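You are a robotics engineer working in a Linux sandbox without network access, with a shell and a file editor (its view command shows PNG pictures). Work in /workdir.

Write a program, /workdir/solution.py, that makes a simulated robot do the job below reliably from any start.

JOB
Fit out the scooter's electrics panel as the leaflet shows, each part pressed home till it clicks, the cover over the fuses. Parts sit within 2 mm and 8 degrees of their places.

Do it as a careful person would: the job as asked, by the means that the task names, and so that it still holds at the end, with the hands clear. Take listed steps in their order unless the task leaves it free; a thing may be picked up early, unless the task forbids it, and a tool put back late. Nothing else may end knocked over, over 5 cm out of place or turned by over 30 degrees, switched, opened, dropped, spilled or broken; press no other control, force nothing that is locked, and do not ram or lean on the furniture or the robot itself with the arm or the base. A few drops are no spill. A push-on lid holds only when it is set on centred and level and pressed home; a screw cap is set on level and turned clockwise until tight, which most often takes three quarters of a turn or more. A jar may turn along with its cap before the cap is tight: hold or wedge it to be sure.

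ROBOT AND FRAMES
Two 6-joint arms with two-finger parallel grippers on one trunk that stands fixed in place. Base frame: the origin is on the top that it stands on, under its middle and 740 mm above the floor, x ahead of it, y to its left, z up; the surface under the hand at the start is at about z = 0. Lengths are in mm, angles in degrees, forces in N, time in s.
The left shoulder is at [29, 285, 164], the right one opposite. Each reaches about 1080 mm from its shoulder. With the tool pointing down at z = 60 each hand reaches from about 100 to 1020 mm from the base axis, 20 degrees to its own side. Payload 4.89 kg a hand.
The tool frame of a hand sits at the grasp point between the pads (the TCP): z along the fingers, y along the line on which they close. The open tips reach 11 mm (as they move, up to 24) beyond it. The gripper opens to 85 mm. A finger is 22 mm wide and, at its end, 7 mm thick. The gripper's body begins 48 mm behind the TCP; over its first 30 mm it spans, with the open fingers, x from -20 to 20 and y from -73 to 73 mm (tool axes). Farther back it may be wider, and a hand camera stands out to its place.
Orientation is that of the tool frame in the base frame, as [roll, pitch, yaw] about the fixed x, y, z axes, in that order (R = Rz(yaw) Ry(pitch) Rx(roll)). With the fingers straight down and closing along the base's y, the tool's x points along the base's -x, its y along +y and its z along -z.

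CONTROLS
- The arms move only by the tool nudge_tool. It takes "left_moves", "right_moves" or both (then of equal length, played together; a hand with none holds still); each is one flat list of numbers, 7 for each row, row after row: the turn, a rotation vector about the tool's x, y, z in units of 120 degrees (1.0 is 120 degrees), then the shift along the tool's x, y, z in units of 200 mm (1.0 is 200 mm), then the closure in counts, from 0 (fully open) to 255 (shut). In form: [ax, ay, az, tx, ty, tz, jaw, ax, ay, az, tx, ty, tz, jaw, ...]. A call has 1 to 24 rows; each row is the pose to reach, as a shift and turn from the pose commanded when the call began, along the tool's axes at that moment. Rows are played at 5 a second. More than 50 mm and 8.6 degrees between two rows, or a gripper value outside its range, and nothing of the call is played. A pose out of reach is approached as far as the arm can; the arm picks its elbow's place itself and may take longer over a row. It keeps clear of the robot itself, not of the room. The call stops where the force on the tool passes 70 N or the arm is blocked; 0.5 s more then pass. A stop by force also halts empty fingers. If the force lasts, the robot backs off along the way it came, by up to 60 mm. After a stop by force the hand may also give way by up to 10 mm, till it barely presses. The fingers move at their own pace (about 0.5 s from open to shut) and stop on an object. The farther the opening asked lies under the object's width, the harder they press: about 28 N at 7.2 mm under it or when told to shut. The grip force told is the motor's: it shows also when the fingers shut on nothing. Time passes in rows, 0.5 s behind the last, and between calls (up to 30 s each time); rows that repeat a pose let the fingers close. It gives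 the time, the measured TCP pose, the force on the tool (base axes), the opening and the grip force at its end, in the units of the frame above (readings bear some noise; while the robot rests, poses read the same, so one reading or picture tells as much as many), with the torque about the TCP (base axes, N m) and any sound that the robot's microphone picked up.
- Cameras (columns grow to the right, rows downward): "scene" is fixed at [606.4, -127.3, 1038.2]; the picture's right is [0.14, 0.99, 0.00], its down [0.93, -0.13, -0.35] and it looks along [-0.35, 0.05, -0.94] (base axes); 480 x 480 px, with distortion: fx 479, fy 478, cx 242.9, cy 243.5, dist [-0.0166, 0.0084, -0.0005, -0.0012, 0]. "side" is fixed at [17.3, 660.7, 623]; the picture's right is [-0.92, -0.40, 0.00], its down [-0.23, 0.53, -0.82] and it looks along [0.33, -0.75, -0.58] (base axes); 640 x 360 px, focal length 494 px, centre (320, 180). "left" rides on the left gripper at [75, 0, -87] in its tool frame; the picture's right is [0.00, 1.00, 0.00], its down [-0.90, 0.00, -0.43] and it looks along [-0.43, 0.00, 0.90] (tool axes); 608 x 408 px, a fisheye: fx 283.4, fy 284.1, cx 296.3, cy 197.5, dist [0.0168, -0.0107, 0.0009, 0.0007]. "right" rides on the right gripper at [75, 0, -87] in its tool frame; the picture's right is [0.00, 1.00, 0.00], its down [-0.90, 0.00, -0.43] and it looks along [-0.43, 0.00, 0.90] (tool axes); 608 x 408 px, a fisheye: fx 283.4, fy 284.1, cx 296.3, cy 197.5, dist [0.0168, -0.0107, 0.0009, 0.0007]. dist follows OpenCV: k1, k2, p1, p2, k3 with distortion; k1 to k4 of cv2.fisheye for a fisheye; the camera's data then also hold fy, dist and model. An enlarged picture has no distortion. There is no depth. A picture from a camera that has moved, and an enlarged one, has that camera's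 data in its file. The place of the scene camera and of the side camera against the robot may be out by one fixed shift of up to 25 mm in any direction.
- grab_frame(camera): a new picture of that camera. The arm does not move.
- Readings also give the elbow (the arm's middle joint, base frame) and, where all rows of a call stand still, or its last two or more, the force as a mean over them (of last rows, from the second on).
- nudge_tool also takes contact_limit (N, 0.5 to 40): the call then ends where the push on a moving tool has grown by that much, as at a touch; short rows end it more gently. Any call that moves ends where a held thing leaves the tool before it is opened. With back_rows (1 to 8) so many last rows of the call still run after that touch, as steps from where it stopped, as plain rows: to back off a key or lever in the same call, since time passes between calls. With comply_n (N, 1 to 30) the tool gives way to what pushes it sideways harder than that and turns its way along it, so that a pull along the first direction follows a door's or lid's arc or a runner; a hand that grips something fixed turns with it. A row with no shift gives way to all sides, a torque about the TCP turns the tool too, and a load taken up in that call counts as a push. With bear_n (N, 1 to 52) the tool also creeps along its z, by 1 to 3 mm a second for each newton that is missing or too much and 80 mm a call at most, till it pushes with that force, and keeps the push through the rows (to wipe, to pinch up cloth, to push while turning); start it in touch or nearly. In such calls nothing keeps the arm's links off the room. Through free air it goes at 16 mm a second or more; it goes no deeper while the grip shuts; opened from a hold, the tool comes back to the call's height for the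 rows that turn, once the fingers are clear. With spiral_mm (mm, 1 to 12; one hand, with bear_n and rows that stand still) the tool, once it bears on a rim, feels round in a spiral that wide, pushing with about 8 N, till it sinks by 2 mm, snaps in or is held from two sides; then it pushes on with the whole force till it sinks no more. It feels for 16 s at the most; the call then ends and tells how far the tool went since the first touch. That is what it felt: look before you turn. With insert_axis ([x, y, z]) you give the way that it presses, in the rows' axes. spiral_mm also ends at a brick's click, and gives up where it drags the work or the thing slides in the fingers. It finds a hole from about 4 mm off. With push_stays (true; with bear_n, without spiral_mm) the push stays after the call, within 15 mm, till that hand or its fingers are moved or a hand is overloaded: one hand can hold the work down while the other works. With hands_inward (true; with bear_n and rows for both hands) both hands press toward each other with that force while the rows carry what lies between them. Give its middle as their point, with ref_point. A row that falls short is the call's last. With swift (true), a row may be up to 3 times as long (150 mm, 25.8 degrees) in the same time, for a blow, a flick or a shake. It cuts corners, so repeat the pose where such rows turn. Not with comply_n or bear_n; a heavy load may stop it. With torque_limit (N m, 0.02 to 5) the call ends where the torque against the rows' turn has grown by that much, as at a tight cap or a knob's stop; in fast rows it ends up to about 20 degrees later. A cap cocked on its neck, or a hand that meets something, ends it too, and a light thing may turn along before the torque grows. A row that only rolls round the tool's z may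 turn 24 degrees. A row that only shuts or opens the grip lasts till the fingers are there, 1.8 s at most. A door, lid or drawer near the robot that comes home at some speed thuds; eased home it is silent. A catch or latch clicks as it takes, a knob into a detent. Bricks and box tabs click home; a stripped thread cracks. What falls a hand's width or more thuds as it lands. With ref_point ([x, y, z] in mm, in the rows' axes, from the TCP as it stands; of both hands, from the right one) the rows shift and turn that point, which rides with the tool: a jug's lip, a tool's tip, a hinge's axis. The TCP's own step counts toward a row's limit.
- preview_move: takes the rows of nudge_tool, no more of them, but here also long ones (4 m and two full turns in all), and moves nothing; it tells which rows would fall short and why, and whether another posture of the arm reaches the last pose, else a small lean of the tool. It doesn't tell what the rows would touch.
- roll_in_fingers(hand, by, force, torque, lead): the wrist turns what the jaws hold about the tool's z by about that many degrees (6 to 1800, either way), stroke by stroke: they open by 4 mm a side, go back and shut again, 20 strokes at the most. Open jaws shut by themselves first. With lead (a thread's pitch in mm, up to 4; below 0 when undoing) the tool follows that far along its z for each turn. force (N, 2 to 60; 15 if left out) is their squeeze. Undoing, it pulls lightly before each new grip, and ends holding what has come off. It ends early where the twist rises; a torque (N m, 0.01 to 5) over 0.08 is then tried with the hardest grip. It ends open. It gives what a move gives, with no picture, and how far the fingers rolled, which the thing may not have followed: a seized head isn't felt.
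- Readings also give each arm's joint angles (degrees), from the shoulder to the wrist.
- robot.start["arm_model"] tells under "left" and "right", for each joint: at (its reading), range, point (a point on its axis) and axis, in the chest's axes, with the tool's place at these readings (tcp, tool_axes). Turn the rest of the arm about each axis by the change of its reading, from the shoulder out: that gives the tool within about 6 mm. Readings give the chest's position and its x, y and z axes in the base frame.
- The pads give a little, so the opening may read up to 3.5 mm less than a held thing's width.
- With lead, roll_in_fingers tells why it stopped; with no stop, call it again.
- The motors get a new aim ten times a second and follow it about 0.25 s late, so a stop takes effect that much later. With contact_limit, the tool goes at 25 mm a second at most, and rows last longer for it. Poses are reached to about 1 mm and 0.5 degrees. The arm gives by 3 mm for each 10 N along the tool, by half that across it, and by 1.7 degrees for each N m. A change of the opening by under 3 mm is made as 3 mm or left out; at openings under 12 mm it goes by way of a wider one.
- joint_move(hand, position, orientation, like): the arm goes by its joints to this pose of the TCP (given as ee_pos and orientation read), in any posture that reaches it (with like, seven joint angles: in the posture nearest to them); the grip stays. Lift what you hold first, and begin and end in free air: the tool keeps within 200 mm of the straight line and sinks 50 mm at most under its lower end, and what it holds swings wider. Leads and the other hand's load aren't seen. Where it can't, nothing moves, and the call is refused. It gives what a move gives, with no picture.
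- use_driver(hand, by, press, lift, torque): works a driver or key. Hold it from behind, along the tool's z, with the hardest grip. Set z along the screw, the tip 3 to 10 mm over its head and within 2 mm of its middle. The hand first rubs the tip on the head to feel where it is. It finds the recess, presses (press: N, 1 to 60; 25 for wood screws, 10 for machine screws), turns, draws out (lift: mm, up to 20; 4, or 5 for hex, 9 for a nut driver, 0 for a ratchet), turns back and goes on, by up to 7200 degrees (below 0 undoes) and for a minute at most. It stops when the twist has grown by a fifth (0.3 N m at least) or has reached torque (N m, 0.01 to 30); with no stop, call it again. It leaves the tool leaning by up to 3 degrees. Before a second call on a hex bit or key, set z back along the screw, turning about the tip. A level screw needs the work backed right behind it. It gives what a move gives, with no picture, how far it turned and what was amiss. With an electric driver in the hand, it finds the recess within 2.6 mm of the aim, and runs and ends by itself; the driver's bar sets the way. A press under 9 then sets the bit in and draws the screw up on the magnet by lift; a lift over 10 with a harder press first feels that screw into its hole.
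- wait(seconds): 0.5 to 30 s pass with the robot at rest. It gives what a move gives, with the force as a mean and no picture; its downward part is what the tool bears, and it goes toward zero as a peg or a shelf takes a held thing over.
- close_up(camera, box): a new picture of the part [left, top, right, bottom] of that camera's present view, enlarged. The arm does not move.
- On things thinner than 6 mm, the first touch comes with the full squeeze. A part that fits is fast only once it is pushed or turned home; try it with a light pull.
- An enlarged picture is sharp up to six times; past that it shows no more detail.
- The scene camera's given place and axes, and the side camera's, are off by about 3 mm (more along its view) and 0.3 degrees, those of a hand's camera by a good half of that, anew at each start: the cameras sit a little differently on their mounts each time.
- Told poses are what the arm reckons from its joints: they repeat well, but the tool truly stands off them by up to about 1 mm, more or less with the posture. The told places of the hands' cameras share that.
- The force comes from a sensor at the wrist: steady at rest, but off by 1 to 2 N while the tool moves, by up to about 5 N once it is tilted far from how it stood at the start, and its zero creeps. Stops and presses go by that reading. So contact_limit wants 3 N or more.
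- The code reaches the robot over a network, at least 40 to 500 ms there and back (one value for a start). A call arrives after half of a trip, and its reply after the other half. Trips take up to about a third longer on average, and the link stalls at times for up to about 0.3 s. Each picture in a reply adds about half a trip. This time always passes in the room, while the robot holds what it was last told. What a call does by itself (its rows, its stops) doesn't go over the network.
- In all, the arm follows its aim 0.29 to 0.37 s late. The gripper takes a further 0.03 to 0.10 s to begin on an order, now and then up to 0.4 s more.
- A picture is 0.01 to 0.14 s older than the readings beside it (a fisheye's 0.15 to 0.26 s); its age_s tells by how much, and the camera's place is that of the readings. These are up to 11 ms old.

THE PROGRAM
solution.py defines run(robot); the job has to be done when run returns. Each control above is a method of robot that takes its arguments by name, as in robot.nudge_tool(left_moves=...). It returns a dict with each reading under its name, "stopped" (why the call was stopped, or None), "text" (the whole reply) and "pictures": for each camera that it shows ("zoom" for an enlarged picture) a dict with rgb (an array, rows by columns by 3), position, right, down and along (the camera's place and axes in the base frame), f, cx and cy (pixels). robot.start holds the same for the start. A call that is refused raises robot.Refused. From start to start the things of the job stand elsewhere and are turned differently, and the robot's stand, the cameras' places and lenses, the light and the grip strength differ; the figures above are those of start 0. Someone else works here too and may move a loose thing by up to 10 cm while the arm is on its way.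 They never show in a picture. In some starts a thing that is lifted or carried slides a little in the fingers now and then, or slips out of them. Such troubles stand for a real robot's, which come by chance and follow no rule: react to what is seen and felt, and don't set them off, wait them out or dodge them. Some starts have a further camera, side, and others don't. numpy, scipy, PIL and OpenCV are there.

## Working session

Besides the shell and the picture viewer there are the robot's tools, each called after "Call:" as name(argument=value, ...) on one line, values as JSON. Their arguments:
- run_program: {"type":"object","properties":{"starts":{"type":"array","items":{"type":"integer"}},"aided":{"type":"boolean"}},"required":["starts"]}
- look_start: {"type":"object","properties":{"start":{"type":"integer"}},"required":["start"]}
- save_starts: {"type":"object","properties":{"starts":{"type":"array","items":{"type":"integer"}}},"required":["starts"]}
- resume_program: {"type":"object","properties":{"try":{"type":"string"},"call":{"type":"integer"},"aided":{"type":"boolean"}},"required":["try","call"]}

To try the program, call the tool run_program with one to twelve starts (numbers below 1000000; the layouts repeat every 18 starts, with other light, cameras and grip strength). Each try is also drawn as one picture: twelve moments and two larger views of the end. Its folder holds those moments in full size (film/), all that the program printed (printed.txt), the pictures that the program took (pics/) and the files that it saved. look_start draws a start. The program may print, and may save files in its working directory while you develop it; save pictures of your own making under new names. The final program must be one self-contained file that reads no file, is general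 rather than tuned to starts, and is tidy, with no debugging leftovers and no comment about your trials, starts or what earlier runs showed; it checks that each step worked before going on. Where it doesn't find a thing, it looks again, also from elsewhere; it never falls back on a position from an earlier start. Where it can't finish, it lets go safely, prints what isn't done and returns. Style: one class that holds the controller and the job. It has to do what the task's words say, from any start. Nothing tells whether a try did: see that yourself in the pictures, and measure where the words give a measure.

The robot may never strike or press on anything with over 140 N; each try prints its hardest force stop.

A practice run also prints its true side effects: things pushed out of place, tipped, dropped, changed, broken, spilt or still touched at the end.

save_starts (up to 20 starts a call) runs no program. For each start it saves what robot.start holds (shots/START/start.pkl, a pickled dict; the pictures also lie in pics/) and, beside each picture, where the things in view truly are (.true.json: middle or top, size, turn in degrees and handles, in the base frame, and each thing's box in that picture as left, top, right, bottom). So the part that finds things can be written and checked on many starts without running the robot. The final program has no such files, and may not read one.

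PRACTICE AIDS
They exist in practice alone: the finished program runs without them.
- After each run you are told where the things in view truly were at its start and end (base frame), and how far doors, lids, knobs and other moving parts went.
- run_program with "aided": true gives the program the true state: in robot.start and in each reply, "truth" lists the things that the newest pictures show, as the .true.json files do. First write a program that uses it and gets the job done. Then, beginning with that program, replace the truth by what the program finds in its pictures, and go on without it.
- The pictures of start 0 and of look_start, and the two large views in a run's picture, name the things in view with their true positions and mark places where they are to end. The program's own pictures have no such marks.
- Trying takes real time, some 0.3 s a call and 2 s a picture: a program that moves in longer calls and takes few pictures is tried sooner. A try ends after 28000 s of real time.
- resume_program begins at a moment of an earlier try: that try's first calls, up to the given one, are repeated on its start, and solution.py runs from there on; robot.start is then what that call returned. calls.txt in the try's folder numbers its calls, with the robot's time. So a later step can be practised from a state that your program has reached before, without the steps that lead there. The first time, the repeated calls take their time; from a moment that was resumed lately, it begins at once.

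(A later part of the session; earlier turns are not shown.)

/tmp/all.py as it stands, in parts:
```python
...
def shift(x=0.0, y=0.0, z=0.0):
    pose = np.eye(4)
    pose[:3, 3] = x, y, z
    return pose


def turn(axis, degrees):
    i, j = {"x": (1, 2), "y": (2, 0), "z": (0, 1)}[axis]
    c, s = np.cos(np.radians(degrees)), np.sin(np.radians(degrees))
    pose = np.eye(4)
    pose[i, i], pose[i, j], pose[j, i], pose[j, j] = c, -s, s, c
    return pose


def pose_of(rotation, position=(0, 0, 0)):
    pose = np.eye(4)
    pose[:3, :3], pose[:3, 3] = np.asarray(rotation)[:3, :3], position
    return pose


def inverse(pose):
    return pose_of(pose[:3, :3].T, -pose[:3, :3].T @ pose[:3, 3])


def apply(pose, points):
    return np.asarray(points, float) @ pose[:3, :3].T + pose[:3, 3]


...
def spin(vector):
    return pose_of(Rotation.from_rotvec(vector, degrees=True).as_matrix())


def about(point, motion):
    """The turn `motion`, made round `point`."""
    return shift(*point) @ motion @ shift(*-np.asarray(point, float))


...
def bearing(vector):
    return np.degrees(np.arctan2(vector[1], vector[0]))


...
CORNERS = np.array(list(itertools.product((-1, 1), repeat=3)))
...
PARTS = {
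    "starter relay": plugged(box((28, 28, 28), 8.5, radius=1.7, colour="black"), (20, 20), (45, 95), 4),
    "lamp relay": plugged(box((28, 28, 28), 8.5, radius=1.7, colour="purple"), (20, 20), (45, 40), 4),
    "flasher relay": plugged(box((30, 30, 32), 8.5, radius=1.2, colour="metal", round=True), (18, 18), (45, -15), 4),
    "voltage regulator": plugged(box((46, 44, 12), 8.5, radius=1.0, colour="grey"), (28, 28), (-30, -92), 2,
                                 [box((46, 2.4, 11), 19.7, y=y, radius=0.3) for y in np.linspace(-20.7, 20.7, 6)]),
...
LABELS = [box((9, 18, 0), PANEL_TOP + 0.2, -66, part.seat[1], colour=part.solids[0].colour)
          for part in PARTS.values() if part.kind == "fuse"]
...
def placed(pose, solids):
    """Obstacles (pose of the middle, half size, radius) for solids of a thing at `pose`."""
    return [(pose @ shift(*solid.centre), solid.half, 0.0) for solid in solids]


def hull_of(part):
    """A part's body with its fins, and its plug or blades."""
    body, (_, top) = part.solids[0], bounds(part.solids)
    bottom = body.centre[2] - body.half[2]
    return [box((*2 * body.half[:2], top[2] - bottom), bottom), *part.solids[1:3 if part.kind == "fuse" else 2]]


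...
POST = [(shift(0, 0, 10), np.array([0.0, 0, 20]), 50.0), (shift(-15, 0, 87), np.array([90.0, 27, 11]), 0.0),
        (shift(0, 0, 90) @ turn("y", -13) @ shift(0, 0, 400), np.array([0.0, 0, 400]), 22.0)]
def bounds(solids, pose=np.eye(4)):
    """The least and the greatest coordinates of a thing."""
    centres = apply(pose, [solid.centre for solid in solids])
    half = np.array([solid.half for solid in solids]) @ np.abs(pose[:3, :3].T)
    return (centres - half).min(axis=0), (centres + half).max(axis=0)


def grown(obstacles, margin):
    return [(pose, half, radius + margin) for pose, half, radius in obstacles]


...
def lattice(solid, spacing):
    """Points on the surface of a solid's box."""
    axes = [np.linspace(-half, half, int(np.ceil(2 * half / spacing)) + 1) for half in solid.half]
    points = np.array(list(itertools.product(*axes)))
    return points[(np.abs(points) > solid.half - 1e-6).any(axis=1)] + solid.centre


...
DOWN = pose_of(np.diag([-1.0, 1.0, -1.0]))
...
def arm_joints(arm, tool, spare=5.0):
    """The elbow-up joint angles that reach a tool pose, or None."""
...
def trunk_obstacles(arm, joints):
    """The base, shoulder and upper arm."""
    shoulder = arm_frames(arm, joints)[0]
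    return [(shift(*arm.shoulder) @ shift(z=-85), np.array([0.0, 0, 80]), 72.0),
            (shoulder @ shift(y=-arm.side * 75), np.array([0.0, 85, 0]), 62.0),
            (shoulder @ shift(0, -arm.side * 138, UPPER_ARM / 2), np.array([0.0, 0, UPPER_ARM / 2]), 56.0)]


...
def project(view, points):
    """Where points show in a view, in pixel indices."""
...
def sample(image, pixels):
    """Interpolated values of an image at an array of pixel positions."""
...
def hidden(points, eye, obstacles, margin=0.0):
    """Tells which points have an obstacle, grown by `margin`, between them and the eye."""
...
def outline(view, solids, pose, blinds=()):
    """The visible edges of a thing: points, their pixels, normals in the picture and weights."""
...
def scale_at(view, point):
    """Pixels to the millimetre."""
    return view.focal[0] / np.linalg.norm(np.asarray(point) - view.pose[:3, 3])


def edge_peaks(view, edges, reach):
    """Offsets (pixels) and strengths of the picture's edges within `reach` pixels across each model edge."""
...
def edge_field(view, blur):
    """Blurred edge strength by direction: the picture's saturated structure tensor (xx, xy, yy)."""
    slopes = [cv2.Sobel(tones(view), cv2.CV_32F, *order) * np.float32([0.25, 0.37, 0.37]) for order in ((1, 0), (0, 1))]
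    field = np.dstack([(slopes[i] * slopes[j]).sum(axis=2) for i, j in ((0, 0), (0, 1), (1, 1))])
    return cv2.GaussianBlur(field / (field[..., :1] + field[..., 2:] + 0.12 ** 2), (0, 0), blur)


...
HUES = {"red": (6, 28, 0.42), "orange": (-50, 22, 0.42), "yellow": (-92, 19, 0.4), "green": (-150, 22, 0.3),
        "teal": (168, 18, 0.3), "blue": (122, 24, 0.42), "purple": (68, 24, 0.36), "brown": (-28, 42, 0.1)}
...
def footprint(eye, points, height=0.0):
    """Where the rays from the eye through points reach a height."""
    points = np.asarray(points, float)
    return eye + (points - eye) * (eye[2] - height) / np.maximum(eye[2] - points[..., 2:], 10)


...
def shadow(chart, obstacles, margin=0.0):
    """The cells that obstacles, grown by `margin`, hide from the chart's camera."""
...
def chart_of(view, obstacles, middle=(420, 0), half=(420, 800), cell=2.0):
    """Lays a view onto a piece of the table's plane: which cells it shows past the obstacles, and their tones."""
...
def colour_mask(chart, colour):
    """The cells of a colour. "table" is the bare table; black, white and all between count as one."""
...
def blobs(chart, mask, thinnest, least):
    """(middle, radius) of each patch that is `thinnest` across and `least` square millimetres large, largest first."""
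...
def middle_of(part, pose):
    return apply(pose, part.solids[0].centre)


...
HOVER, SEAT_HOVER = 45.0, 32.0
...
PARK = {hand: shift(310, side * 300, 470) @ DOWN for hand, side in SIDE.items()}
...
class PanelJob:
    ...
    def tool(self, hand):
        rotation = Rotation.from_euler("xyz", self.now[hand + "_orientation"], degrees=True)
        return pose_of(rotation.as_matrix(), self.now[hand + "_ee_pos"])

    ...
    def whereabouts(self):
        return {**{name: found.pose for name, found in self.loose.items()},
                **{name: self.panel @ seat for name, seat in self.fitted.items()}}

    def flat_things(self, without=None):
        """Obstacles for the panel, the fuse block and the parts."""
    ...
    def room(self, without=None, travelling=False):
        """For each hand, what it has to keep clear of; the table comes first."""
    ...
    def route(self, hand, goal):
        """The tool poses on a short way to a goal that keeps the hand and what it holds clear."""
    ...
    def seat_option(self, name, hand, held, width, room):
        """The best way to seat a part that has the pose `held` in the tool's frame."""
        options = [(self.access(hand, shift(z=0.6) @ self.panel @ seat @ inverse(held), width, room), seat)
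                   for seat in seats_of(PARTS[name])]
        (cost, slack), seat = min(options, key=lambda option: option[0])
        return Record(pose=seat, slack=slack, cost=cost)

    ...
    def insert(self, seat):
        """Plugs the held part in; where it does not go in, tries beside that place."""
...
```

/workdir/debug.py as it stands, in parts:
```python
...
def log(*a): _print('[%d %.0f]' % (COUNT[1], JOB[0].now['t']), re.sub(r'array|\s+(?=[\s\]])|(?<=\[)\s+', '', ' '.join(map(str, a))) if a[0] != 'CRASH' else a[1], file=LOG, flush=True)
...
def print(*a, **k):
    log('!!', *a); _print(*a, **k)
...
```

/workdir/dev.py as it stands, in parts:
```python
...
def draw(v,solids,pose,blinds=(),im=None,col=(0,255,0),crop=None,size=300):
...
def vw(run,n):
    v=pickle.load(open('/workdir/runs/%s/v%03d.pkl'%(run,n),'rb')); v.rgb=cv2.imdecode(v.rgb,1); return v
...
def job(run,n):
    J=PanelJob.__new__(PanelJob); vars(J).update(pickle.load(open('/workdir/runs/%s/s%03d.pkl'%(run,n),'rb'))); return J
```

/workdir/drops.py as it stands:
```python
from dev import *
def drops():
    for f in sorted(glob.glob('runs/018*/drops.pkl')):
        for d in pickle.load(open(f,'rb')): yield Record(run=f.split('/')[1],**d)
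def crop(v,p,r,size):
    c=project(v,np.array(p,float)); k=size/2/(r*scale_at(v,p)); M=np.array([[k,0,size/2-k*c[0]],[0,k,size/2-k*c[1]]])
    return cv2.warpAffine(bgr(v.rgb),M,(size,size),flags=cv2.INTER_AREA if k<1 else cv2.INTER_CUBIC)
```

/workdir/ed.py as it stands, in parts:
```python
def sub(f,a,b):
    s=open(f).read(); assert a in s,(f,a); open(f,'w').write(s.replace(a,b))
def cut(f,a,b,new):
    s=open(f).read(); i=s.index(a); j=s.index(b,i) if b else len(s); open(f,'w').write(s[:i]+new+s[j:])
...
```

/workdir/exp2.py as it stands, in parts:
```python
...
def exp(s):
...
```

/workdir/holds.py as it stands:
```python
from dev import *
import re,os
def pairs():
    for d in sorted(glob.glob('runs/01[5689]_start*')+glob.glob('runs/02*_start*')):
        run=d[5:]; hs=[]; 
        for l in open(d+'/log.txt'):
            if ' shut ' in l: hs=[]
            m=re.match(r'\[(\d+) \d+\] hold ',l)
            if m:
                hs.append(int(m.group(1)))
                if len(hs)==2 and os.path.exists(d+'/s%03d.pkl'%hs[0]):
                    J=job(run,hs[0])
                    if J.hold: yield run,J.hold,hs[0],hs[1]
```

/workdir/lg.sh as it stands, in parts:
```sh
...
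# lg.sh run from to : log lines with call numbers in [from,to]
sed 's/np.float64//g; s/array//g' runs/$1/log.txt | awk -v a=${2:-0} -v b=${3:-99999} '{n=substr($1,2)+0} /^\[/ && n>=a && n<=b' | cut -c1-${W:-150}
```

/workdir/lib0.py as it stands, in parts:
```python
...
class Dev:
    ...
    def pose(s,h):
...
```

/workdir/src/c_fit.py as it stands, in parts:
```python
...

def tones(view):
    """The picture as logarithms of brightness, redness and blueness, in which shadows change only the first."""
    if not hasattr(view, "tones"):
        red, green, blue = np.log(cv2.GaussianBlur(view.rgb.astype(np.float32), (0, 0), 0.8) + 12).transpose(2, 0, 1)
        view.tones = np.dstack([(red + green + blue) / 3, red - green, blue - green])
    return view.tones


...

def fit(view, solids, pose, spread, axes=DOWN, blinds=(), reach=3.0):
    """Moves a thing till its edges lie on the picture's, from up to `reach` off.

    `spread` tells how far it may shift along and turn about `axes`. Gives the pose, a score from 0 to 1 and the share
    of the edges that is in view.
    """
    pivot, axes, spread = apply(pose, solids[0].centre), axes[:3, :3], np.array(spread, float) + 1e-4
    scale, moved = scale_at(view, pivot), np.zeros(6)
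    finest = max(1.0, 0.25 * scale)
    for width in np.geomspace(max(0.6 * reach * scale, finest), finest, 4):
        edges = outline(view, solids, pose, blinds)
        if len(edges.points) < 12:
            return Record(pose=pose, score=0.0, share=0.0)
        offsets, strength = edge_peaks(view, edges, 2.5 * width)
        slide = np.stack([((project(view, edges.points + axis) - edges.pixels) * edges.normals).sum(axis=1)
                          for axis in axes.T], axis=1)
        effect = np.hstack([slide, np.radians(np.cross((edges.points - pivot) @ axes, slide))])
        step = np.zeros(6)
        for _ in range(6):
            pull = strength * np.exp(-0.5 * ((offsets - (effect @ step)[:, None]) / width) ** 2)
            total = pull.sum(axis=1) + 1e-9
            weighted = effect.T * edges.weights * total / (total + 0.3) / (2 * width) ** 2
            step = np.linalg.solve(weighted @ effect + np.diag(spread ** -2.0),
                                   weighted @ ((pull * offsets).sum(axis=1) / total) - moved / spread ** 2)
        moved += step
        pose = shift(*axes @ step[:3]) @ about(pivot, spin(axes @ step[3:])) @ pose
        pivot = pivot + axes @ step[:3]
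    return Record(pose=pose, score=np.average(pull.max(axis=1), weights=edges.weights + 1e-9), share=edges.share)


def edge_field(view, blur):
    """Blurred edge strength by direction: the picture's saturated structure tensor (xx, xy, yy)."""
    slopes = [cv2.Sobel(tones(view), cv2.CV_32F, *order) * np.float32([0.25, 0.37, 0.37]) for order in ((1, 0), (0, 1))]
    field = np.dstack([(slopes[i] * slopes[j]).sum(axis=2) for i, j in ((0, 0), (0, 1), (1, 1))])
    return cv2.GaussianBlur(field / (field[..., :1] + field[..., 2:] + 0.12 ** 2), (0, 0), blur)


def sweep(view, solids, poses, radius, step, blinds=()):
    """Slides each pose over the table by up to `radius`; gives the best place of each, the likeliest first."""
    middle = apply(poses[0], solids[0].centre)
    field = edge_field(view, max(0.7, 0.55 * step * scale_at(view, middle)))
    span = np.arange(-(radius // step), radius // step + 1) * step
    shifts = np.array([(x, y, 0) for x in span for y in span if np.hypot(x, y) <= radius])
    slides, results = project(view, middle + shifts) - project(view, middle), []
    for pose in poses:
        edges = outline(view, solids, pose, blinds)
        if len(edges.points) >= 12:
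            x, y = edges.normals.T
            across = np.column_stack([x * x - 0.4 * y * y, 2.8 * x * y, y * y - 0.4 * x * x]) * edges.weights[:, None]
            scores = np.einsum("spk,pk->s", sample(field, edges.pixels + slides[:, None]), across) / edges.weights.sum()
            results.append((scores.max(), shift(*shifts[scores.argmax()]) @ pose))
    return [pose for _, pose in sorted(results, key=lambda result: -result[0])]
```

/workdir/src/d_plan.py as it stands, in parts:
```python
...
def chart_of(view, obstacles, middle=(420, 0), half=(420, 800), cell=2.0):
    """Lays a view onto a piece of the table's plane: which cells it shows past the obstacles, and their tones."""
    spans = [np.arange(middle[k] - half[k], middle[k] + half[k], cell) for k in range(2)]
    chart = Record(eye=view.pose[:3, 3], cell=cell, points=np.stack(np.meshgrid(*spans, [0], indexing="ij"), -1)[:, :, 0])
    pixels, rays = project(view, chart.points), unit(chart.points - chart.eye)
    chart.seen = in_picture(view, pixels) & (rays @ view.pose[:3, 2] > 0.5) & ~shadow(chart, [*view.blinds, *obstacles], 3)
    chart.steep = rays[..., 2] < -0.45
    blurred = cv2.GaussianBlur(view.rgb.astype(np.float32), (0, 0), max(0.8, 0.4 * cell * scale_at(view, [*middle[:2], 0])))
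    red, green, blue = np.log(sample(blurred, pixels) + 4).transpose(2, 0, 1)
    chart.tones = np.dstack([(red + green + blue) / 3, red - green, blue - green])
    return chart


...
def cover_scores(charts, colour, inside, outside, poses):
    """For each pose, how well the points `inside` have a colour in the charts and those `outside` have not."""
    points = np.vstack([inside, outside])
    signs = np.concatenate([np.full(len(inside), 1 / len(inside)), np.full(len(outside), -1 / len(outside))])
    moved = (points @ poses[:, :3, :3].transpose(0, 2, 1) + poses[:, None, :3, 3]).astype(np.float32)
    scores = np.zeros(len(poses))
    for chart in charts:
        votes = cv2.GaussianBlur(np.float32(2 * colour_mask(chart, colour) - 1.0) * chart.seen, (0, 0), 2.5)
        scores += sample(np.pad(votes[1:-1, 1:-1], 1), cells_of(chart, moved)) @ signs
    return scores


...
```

View /tmp/m.png

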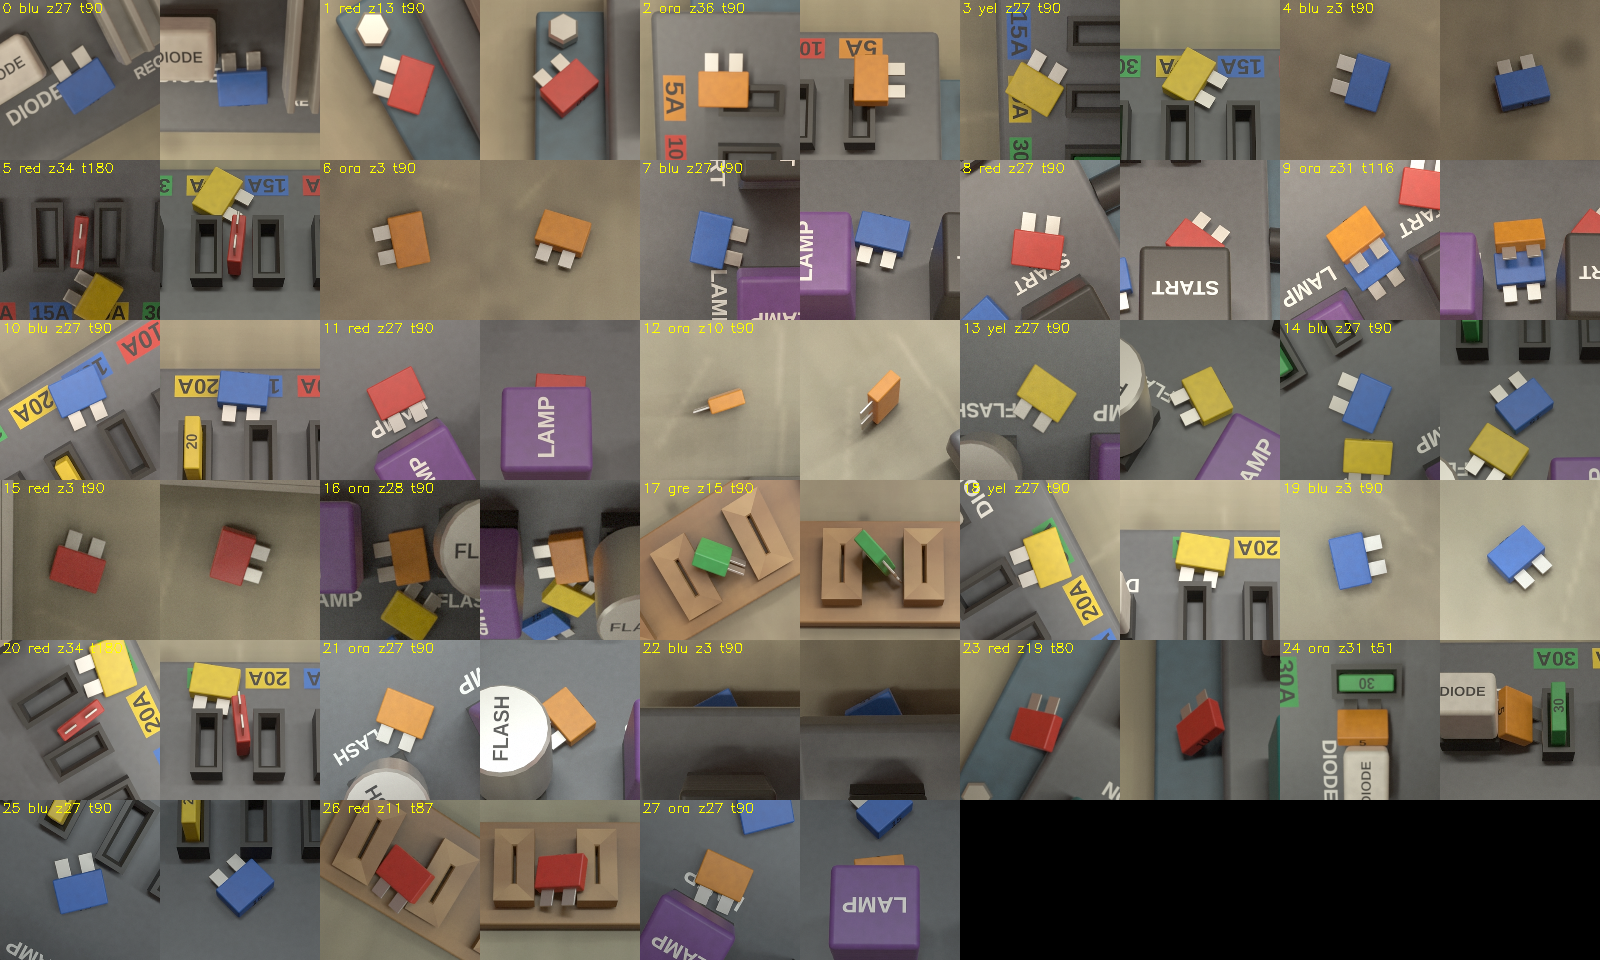

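```bash
cd /workdir && cat > t21.py <<'EOF'
from holds import *
import collections
D=collections.defaultdict(list)
for i,(run,h,a,b) in enumerate(pairs()):
    if not h.direct or i%3!=int(sys.argv[1]): continue
    J=job(run,a); h=J.hold; seat=J.seat_option(h.name,h.hand,h.pose,h.width,J.room())
    goal=shift(z=SEAT_HOVER)@J.panel@seat.pose@inverse(h.pose); t=time.process_time()
    R=[J.tool(h.hand)]+J.route(h.hand,goal); t=time.process_time()-t
    P=np.array([middle_of(PARTS[h.name],T@h.pose) for T in R]); L=np.linalg.norm(np.diff(P,axis=0),axis=1); Q=apply(inverse(J.panel),(P[1:]+P[:-1])/2)
    over=(np.abs(Q[:,:2])<[83,140]).all(axis=1)
    D[PARTS[h.name].kind].append((len(R),L.sum(),np.linalg.norm(P[0]-P[-1]),L[over].sum(),P[:,2].max(),t))
for k,v in D.items(): print(k,len(v),'rows,len,straight,over,top,cpu mean',np.mean(v,axis=0).round(1),'max',np.max(v,axis=0).round(1))
EOF
export OMP_NUM_THREADS=1; python t21.py 0; grep -B12 "did not shut" runs/018_start138/log.txt | sed 's/np.float64//g'| cut -c1-150
```

```text
unit 46 rows,len,straight,over,top,cpu mean [ 23.  365.4 248.4 177.1 150.9   0.1] max [ 44.  658.1 576.  457.3 299.1   0.4]
fuse 26 rows,len,straight,over,top,cpu mean [ 27.7 465.3 336.  214.9 155.4   0.1] max [ 39.  938.5 505.5 306.3 368.3   0.6]
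cover 2 rows,len,straight,over,top,cpu mean [ 14.  276.8 227.  121.3 108.6   0.1] max [ 18.  283.6 232.9 154.4 108.6   0.1]
[278 547] panel off [-0.17 1.67 -0.12] 0.06
[281 553] press to [325.19 72.01 58.07] F [0.4 -0.3 -0.7]
[282 555]  [325.2 72. 64.7] F [1.2 0.5 3.3] op 18.7
[283 557]  [325.2 72.2 62.1] F [-1.3 -2.4 8.8] op 18.7
[284 558]  reply None ['heard: snap']
[284 558]  [325. 72. 58.4] F [-0.4 1.1 5.3] op 18.7
[285 560]  [325. 72. 58.4] F [0.1 -0.6 2.4] op 18.7
[285 560] PRESSED yellow fuse True
[288 563] SEAT yellow fuse True score 0.91 share 0.82 off [-0.22 0.61 -0.79]
[288 563] PLAN blue fuse ('left', 'relay', 'tilt', 0, 'camera', 'low', 'w', 19.1, 'slack', 13, 5.1) 4.5s
[291 577] track [499.58 75.78 2.6] moved [2.03 0.35] score 0.94 edges 0.87 up [-0. 1. 0.]
[297 587] shut 0.0 26.5 F [-0.1 0.6 0.]
[298 589] !! blue fuse the fingers did not shut on it
```

```bash
cd /workdir && cp -r src src_v2 && cat ed.py && cat > e2.py <<'EOF'
from ed import *
# multi-view fit
cut(C, 'def fit(view, solids', 'def edge_field', '''def edge_clues(view, edges, axes, reach):
    """For each edge point: its place, its weight, how it moves in the picture along `axes`, and the picture's edges."""
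    slide = [((project(view, edges.points + axis) - edges.pixels) * edges.normals).sum(axis=1) for axis in axes.T]
    return edges.points, edges.weights, np.transpose(slide), *edge_peaks(view, edges, reach)


def fit(views, solids, pose, spread, axes=DOWN, blinds=(), reach=3.0):
    """Moves a thing till its edges lie on those in the pictures, from up to `reach` off.

    `spread` tells how far it may shift along and turn about `axes`. Gives the pose, a score from 0 to 1 and the share
    of the edges that is in view.
    """
    pivot, axes, spread = apply(pose, solids[0].centre), axes[:3, :3], np.array(spread, float) + 1e-4
    scale, moved = np.mean([scale_at(view, pivot) for view in views]), np.zeros(6)
    finest = max(1.0, 0.25 * scale)
    for width in np.geomspace(max(0.6 * reach * scale, finest), finest, 4):
        outlines = [outline(view, solids, pose, blinds) for view in views]
        clues = [edge_clues(view, edges, axes, 2.5 * width) for view, edges in zip(views, outlines)]
        points, weights, slide, offsets, strength = (np.concatenate(column) for column in zip(*clues))
        if len(points) < 12:
            return Record(pose=pose, score=0.0, share=0.0)
        effect, step = np.hstack([slide, np.radians(np.cross((points - pivot) @ axes, slide))]), np.zeros(6)
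        for _ in range(6):
            pull = strength * np.exp(-0.5 * ((offsets - (effect @ step)[:, None]) / width) ** 2)
            total = pull.sum(axis=1) + 1e-9
            weighted = effect.T * weights * total / (total + 0.3) / (2 * width) ** 2
            step = np.linalg.solve(weighted @ effect + np.diag(spread ** -2.0),
                                   weighted @ ((pull * offsets).sum(axis=1) / total) - moved / spread ** 2)
        moved += step
        pose = shift(*axes @ step[:3]) @ about(pivot, spin(axes @ step[3:])) @ pose
        pivot = pivot + axes @ step[:3]
    return Record(pose=pose, score=np.average(pull.max(axis=1), weights=weights + 1e-9),
                  share=np.mean([edges.share for edges in outlines]))


''')
cut(C, 'def sweep(view', None, '''def offsets_within(radius, step, flat=True):
    """A grid of shifts in a level disc, or in a ball."""
    span = np.arange(-(radius // step), radius // step + 1) * step
    grid = np.array(list(itertools.product(span, span, [0] if flat else span)))
    return grid[np.linalg.norm(grid, axis=1) <= radius]


def sweep(views, solids, poses, radius, step, blinds=(), flat=True):
    """Shifts each pose by up to `radius`; gives the best place of each, the likeliest first."""
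    middle, shifts = apply(poses[0], solids[0].centre), offsets_within(radius, step, flat)
    scores, weights = np.zeros((len(poses), len(shifts))), np.zeros((len(poses), 1))
    for view in views:
        field = edge_field(view, max(0.7, 0.55 * step * scale_at(view, middle)))
        slides = project(view, middle + shifts) - project(view, middle)
        for k, pose in enumerate(poses):
            edges = outline(view, solids, pose, blinds)
            x, y = edges.normals.T
            across = np.column_stack([x * x - 0.4 * y * y, 2.8 * x * y, y * y - 0.4 * x * x]) * edges.weights[:, None]
            scores[k] += np.einsum("spk,pk->s", sample(field, edges.pixels + slides[:, None]), across)
            weights[k] += edges.weights.sum()
    scores /= np.maximum(weights, 12)
    return [shift(*shifts[scores[k].argmax()]) @ poses[k] for k in np.argsort(-scores.max(axis=1))]
''')
sub(C, '''        red, green, blue = np.log(cv2.GaussianBlur(view.rgb.astype(np.float32), (0, 0), 0.8) + 12).transpose(2, 0, 1)
        view.tones = np.dstack([(red + green + blue) / 3, red - green, blue - green])
''', '''        view.tones = tones_of(blurred(view.rgb, 0.8) + 12)
''')
sub(C, '''def tones(view):
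    """The picture as logarithms of brightness, redness and blueness, in which shadows change only the first."""
''', '''def blurred(image, pixels):
    return cv2.GaussianBlur(image.astype(np.float32), (0, 0), pixels)


def tones_of(rgb):
    """A picture as logarithms of brightness, redness and blueness, in which shadows change only the first."""
    red, green, blue = np.log(rgb).transpose(2, 0, 1)
    return np.dstack([(red + green + blue) / 3, red - green, blue - green])


def tones(view):
''')
sub(C, "return cv2.GaussianBlur(field / (field[..., :1] + field[..., 2:] + 0.12 ** 2), (0, 0), blur)", "return blurred(field / (field[..., :1] + field[..., 2:] + 0.12 ** 2), blur)")
sub(D, '''    blurred = cv2.GaussianBlur(view.rgb.astype(np.float32), (0, 0), max(0.8, 0.4 * cell * scale_at(view, [*middle[:2], 0])))
    red, green, blue = np.log(sample(blurred, pixels) + 4).transpose(2, 0, 1)
    chart.tones = np.dstack([(red + green + blue) / 3, red - green, blue - green])
''', '''    chart.tones = tones_of(sample(blurred(view.rgb, max(0.8, 0.4 * cell * scale_at(view, [*middle[:2], 0]))), pixels) + 4)
''')
sub(D, "votes = cv2.GaussianBlur(np.float32(2 * colour_mask(chart, colour) - 1.0) * chart.seen, (0, 0), 2.5)", "votes = blurred((2 * colour_mask(chart, colour) - 1) * chart.seen, 2.5)")
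import re
for f in (D, G):
    s = open(f).read(); s = re.sub(r'\b(fit|sweep)\(view,', r'\1([view],', s); open(f, 'w').write(s)
EOF
python e2.py; grep -n "fit(\|sweep(" src/*.py | grep -v "finger_sweep\|def " | cut -c1-110; cat t12.py | head -40
```

```text
def sub(f,a,b):
    s=open(f).read(); assert a in s,(f,a); open(f,'w').write(s.replace(a,b))
def cut(f,a,b,new):
    s=open(f).read(); i=s.index(a); j=s.index(b,i) if b else len(s); open(f,'w').write(s[:i]+new+s[j:])
A,B,C,D,E_,F,G,H=['/workdir/src/'+n+'.py' for n in 'a_geometry b_camera c_fit d_plan e_grasp f_job g_look h_work'.split()]
src/d_plan.py:114:    found = [fit([view], solids, pose, [8, 8, 0, 0, 0, 4], reach=4) for guess in guesses for
src/d_plan.py:115:             for pose in sweep([view], solids, [about(guess[:3, 3], turn("z", whole + fine))
src/d_plan.py:209:    found = fit([view], part.solids, pose, [5, 5, 0, roll, 0, 10], turn("z", bearing(pose[:3
src/d_plan.py:223:        for pose in sweep([view], part.solids, poses, radius, max(1.3, radius / 12), blinds)
src/g_look.py:26:        best = max((fit([view], pads, tool @ shift(*start), [3, 3, 3, 0, 0, 0], tool, reach=2
src/g_look.py:192:        guesses = sweep([view], part.solids, [about(middle, turn("z", yaw)) @ known for yaw 
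src/g_look.py:198:        leaning = fit([view], part.solids, found.pose, [2, 2, 2, 8, 8, 3], reach=1.5)
src/g_look.py:216:            found = fit([view], part.solids, start, [2, 1, 0.25, 0.3, 1.5, 0.3], axes)
src/g_look.py:218:                found = fit([view], part.solids, found.pose, [0, 0, 0, 0, 0, 5], found.pose,
src/g_look.py:231:        found = max((fit([view], PANEL, shift(x, y) @ self.panel, [3, 3, 0.7, 0, 0, 0.6], bl
src/g_look.py:239:        found = fit([view], hull_of(part)[:1] if part.kind == "fuse" else part.solids, pose,
from dev import *
# identification on the offline zooms: all candidates of the colour family, shade statistics
import pickle
POSES={}
for k in map(int,sys.argv[1:]):
    A=shots(RUNS[k]); T=A[-1].truth; tone={}; out=[]; POSES[k]={}
    for v in A:
        v.blinds=hand_blinds(v.tool,v.opening)
        if v.tag=='survey': tone[v.hand]=table_tone(chart_of(v,[]))
        if v.tag=='panel':
            pass
    st=pickle.load(open('shots/%d/start.pkl'%k,'rb')); arms={h:arm_of(st,h) for h in SIDE}
    C=[]
    for v in A:
        if v.tag!='survey': continue
        ob=list(POST)
        for h in SIDE: ob+=trunk_obstacles(arms[h],arm_joints(arms[h],v.tool if h==v.hand else shift(400,SIDE[h]*430,345)@DOWN))
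        c=chart_of(v,ob); c.seen&=c.steep; c.table=table_tone(c); C.append(c)
    V=[v for v in A if v.tag=='survey']; t0=time.time()
    r=fixture(V,PANEL,itertools.islice(faces(C,'grey',shift(z=PANEL_TOP),(146,254),pose_grid(np.arange(200,560,15),np.arange(-300,301,15),range(-90,90,12))),2),(0,180)); P0=r.pose; out.append('pan %.2f'%r.score)
    r=fixture([[v for v in A if v.tag=='panel'][0]],PANEL,[P0],(0,180)); P=r.pose; out.append('pan2 %.2f %s'%(r.score,np.round(apart(P,P0),1)))
    for c in C: c.seen&=~shadow(c,placed(P,PANEL[:1]+PANEL_FITTINGS),4)
    L=next(faces(C,'white',SHEET_LEAN@shift(z=100)@turn('y',90),(200,420),pose_grid(np.arange(380,760,12),np.arange(-360,361,15),range(-30,31,10))))
    for c in C: c.seen&=~shadow(c,leaflet_obstacles(L),6)
    G=list(faces(C,'brown',shift(z=5),(44,160),pose_grid(np.arange(140,600,12),np.arange(-500,501,20),range(-90,90,15)))); Rs=[fixture(V,BLOCK,[g]) for g in G]; r=max(Rs,key=lambda r:r.score); B=r.pose
    b=T['fuse block']; out.append('blk %s %s %.0f %.0fs'%(np.array([x.score for x in Rs]),(B[:2,3]-b['centre'][:2]).round(),wrapped(bearing(B[:3,0])-b['yaw']-90,180),time.time()-t0))
    POSES[k].update(panel=P,leaflet=L,block=B,edges=table_edges(C))
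    known=placed(P,PANEL[:1]+PANEL_FITTINGS)+placed(B,BLOCK)+leaflet_obstacles(L)+POST
    t0=time.time()
    for v in A:
        if v.tag not in PARTS: continue
        c0=np.array(T[v.tag]['centre'])+[3,-2,0]
        c=chart_of(v,[],footprint(v.pose[:3,3],c0),(90,90),1.0); c.table=tone[v.hand]; c.known=shadow(c,known,2)
        col=PARTS[v.tag].solids[0].colour
        fam=[n for n,p in PARTS.items() if n==v.tag or (col not in HUES and p.solids[0].colour not in HUES)]
        R={n:recognise(v,c,PARTS[n],c0,10) for n in fam}; r=R[v.tag]; POSES[k][v.tag]=r.pose
        lo,hi=bounds(PARTS[v.tag].solids,r.pose); other=max([x.score for n,x in R.items() if n!=v.tag],default=0)
        body=shadow(c,[(r.pose@a,h,0) for a,h,_ in cores(PARTS[v.tag].solids[:1])])&c.seen
        sh=np.percentile((c.tones-c.table)[body][:,0],(15,50,85))
        bad=abs(hi[2]-T[v.tag]['foot_top_z'][1])>1.6 and v.tag!='flasher relay' or abs(abs(r.pose[2,2])-(T[v.tag]['tilt']<45))>.1 or r.pose[2,2]<-.5
```

```bash
cd /workdir && cat >> src/d_plan.py <<'EOF'


def attitudes(part):
    """Poses that cover all the ways in which a part may lie or lean, with its middle at the origin."""
    ups = [up for up in itertools.product(range(-2, 3), repeat=3)
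           if max(map(abs, up)) == 2 and 0 <= bearing(up) < 360 / part.ways - 1]
    leans = [pose_of(Rotation.align_vectors([0, 0, 1], up)[0].as_matrix()) for up in ups]
    return [turn("z", yaw) @ lean @ shift(*-part.solids[0].centre) for lean in leans for yaw in range(0, 360, 15)]


def stain(view, table, colour, decoys):
    """A view that shows nothing but where a colour is, leaving out the things `decoys`."""
    mask = np.uint8(colour_mask(Record(tones=tones_of(blurred(view.rgb, 1.5) + 4), table=table, seen=True), colour))
    for pose, half, _ in decoys:
        cv2.fillConvexPoly(mask, cv2.convexHull(np.int32(project(view, apply(pose, CORNERS * (half + 0.5))))), 0)
    return Record(**{**vars(view), "tones": blurred(mask, 1)[..., None] * np.float32([1, 0, 0])})


def coverage(stains, body, pose):
    """Up to 1: how well the colour fills what is to be seen of a body, and how little of it lies outside."""
    points, filled, inside, total = apply(pose, lattice(Record(half=body.half - 1, centre=body.centre), 2)), [], 0, 1e-9
    for view in stains:
        filled += [*sample(view.tones, project(view, points))[~hidden(points, view.pose[:3, 3], view.blinds, 1.5), 0]]
        corners = apply(pose, body.centre + CORNERS * (body.half + 0.5))
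        mask = cv2.fillConvexPoly(np.zeros(view.tones.shape[:2], np.uint8), cv2.convexHull(np.int32(project(view, corners))), 1)
        inside, total = inside + view.tones[mask > 0, 0].sum(), total + view.tones[..., 0].sum()
    return np.sum(filled) / (len(filled) + 1) * inside / total


def pinpoint(views, stains, part, point):
    """The pose of a part that lies in any way near a point, from views that are taken from several sides.

    `stains` are the same views showing the part's colour alone; a grey, black or white part has none.
    """
    body, found = part.solids[0], []
    if stains:
        spots, blur = point + offsets_within(36, 2, flat=False), 0.7 * body.half.mean()
        votes = [sample(blurred(view.tones, blur * scale_at(view, point)), project(view, spots))[:, 0] for view in stains]
        point = spots[np.sum(votes, axis=0).argmax()]
    poses, radius = [shift(*point) @ attitude for attitude in attitudes(part)], 0.6 * body.half.max() + 8 * (not stains)
    for pose in sweep(stains or views, [body] if stains else part.solids, poses, radius, radius / 3.5, flat=False)[:24]:
        for solids, pictures in [([body], stains)] * bool(stains) + [(part.solids, views)]:
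            result = fit(pictures, solids, pose, [4, 4, 4, 12, 12, 12], reach=2 + body.half.max() / 10)
            pose = result.pose
        result.edges = result.score
        if stains:
            result.score = (result.score + coverage(stains, body, pose)) / 2
        found.append(result)
    return max(found, key=lambda result: result.score)
EOF
cat > t22.py <<'EOF'
from drops import *
k=int(sys.argv[1]); sel=[int(a) for a in sys.argv[2].split(',')]
for i,d in enumerate(drops()):
    if i%2!=k: continue
    J=job(d.run,d.state); part=PARTS[d.name]; c=np.array(d.truth['centre']); t0=time.process_time()
    V=[vw(d.run,d.views[j]) for j in sel]; others=[t for t in J.flat_things(d.name) if np.linalg.norm(t[0][:2,3]-c[:2])<150+np.linalg.norm(t[1])]
    for v in V: v.blinds+=grown(others,-3)
    col=part.solids[0].colour; S=[stain(v,J.table_tones[v.hand],col,placed(J.panel,[l for l in LABELS if l.colour==col])) for v in V]
    r=pinpoint(V,S,part,c+np.random.default_rng(i).normal(0,6,3))
    lo,hi=bounds(part.solids,r.pose); mid=apply(r.pose,[0,0,9.75])
    print(i,d.name[:3],'score %.2f edges %.2f share %.2f'%(r.score,r.edges,r.share),'err',(mid-c).round(1),'tilt %.0f/%s'%(np.degrees(np.arccos(r.pose[2,2])),d.truth['tilt']),'low %.1f/%s'%(lo[2],d.truth['foot_top_z'][0]),'%.0fs'%(time.process_time()-t0),flush=True)
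    pickle.dump(r,open('/tmp/pin%d.pkl'%i,'wb'))
    cv2.imwrite('/tmp/pin%02d.png'%i,np.hstack([draw(v,part.solids,r.pose,crop=22,size=130) for v in V]))
EOF
export OMP_NUM_THREADS=1; (python t22.py 0 0,1,2 >/tmp/o0 2>&1 & python t22.py 1 0,1,2 >/tmp/o1 2>&1; wait); cat /tmp/o0 /tmp/o1 | sort -n
```

```text
0 blu score 0.93 edges 0.87 share 0.89 err [ 0.2 -0.5 -1.2] tilt 88/90 low 22.9/24.0 4s
1 red score 0.77 edges 0.61 share 0.87 err [ 0.3  1.2 -1. ] tilt 90/90 low 9.4/10.0 3s
2 ora score 0.77 edges 0.62 share 1.00 err [ 1.1 -0.1  2.1] tilt 89/90 low 35.0/33.0 4s
3 yel score 0.70 edges 0.50 share 0.49 err [ 0.3 -1.5 -3.6] tilt 89/90 low 17.2/24.0 3s
4 blu score 0.86 edges 0.73 share 1.00 err [-0.3 -0.1 -1.3] tilt 90/90 low -1.1/0.0 4s
5 red score 0.61 edges 0.50 share 0.88 err [ 0.  -0.6 -1.5] tilt 174/180 low 22.4/24.0 4s
6 ora score 0.85 edges 0.71 share 1.00 err [ 0.2  0.4 -0.3] tilt 92/90 low -0.3/0.0 3s
7 blu score 0.80 edges 0.65 share 0.82 err [-0.1  0.1 -1.3] tilt 90/90 low 23.1/24.0 4s
8 red score 0.85 edges 0.74 share 0.27 err [-0.2 -1.2 -3.8] tilt 87/90 low 19.9/24.0 3s
9 ora score 0.77 edges 0.59 share 1.00 err [-0.3 -0.3 -1.6] tilt 116/116 low 22.7/24.0 4s
10 blu score 0.55 edges 0.55 share 0.53 err [ 0.9  1.2 -6.2] tilt 4/90 low 10.6/24.0 4s
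11 red score 0.88 edges 0.76 share 0.70 err [-0.1 -0.3 -0.9] tilt 88/90 low 23.3/24.0 4s
12 ora score 0.75 edges 0.63 share 1.00 err [ 0.9 -1.3 -0.3] tilt 92/90 low -0.1/0.0 3s
13 yel score 0.84 edges 0.69 share 0.99 err [0.3 0.2 0.9] tilt 93/90 low 24.6/24.0 3s
14 blu score 0.89 edges 0.80 share 1.00 err [-0.1 -0.6  0.2] tilt 89/90 low 24.6/24.0 4s
15 red score 0.86 edges 0.72 share 1.00 err [ 0.2  0.2 -0.8] tilt 88/90 low -0.9/0.0 3s
16 ora score 0.71 edges 0.76 share 0.75 err [ 0.5 -0.3  0.4] tilt 89/90 low 24.3/24.0 3s
17 gre score 0.91 edges 0.85 share 0.98 err [-0.3  0.3 -0.1] tilt 89/90 low 5.0/5.0 3s
18 yel score 0.85 edges 0.77 share 0.99 err [ 0.3  0.1 -0.4] tilt 92/90 low 23.7/24.0 3s
19 blu score 0.88 edges 0.76 share 1.00 err [-0.8 -0.   0.1] tilt 90/90 low 0.2/0.0 3s
20 red score 0.86 edges 0.80 share 0.97 err [-0.   0.1  0.3] tilt 180/180 low 24.6/24.0 3s
21 ora score 0.82 edges 0.69 share 0.91 err [0.7 0.2 0.7] tilt 94/90 low 24.4/24.0 3s
22 blu score 0.62 edges 0.87 share 0.14 err [-1.5  1.   3.7] tilt 99/90 low 0.1/0.0 3s
23 red score 0.85 edges 0.71 share 0.86 err [ 0.5 -0.8 -0.1] tilt 81/80 low 10.1/9.0 3s
24 ora score 0.80 edges 0.61 share 0.72 err [0.8 0.6 1.6] tilt 55/51 low 26.3/22.0 4s
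25 blu score 0.81 edges 0.64 share 0.97 err [ 1.  -0.1 -0.1] tilt 88/90 low 23.7/24.0 3s
26 red score 0.87 edges 0.74 share 0.99 err [ 0.3 -0.1 -0.4] tilt 88/87 low 4.4/5.0 3s
27 ora score 0.91 edges 0.83 share 0.69 err [ 0.9  0.7 -0.1] tilt 90/90 low 24.2/24.0 4s
```

```bash
cd /workdir && cat > t23.py <<'EOF'
from drops import *
T=[]
for i,d in enumerate(drops()):
    J=job(d.run,d.state); v=vw(d.run,d.wide); c=np.array(d.truth['centre'])
    ch=chart_of(v,[],footprint(v.pose[:3,3],c),(220,220),1.0); ch.table=J.table_tones[v.hand]; ch.seen&=ch.steep
    x,y,(ahead,left,right)=ch.points[...,0],ch.points[...,1],np.subtract(J.edges,10)
    ch.seen&=(x>20)&(x<ahead)&(y<left)&(-y<right)&~shadow(ch,J.tall_things,6)&~shadow(ch,[p for s,a in J.arms.items() for p in trunk_obstacles(a,arm_joints(a,v.tool if s==v.hand else PARK[s]))]+POST,5)
    out=[]; W=J.whereabouts()
    for n,p in PARTS.items():
        col=p.solids[0].colour
        if col not in HUES: continue
        m=colour_mask(ch,col)&~shadow(ch,placed(J.panel,[l for l in LABELS if l.colour==col]),2)
        if n in W and n!=d.name: m&=~shadow(ch,placed(W[n],hull_of(p)),4)
        B=blobs(ch,m,3,25)
        if n==d.name: out.insert(0,'own '+' '.join('%.0f(r%.0f)'%(np.linalg.norm(b[0]-footprint(ch.eye,c)),b[1]) for b in B))
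        elif B and n in W: out.append(col+' '+' '.join('%s r%.0f'%(apply(inverse(J.panel),b[0])[:2].round(),b[1]) for b in B[:3]))
    print(i,d.name[:3],'; '.join(out))
EOF
python t23.py
```

```text
0 blu own 4(r14) 228(r14) 214(r12) 101(r7); orange [ -80. -203.] r6 [ -82. -269.] r5
1 red own 4(r9); orange [ -72. -334.] r13 [ -79. -301.] r6 [ -78. -203.] r7
2 ora own 5(r10)
3 yel own 6(r9); blue [-16. 144.] r26 [ 43. 137.] r20 [  36. -156.] r3
4 blu own 125(r60) 4(r11) 120(r5)
5 red own 2(r11)
6 ora own 179(r9) 210(r9) 240(r5)
7 blu own 4(r13) 216(r22)
8 red own 4(r12)
9 ora own 3(r11)
10 blu own 198(r28) 147(r12) 118(r6) 122(r5) 4(r8) 9(r3)
11 red own 4(r12)
12 ora own 
13 yel own 4(r11); blue [  -1. -142.] r46 [-16. 153.] r19 [ 34. 152.] r15; orange [ -77. -202.] r9
14 blu own 163(r36) 2(r13) 135(r17) 137(r13); orange [ -72. -204.] r15
15 red own 3(r11)
16 ora own 4(r11)
17 gre own 3(r9); blue [   3. -130.] r60
18 yel own 4(r11); blue [  25. -140.] r34 [-18. 151.] r22 [ 36. 151.] r14
19 blu own 
20 red own 0(r11)
21 ora own 3(r11) 228(r12)
22 blu own 
23 red own 4(r10)
24 ora own 3(r11) 223(r12) 191(r7)
25 blu own 116(r18) 193(r20) 4(r13) 106(r4) 115(r4)
26 red own 2(r11)
27 ora own 3(r11)
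```

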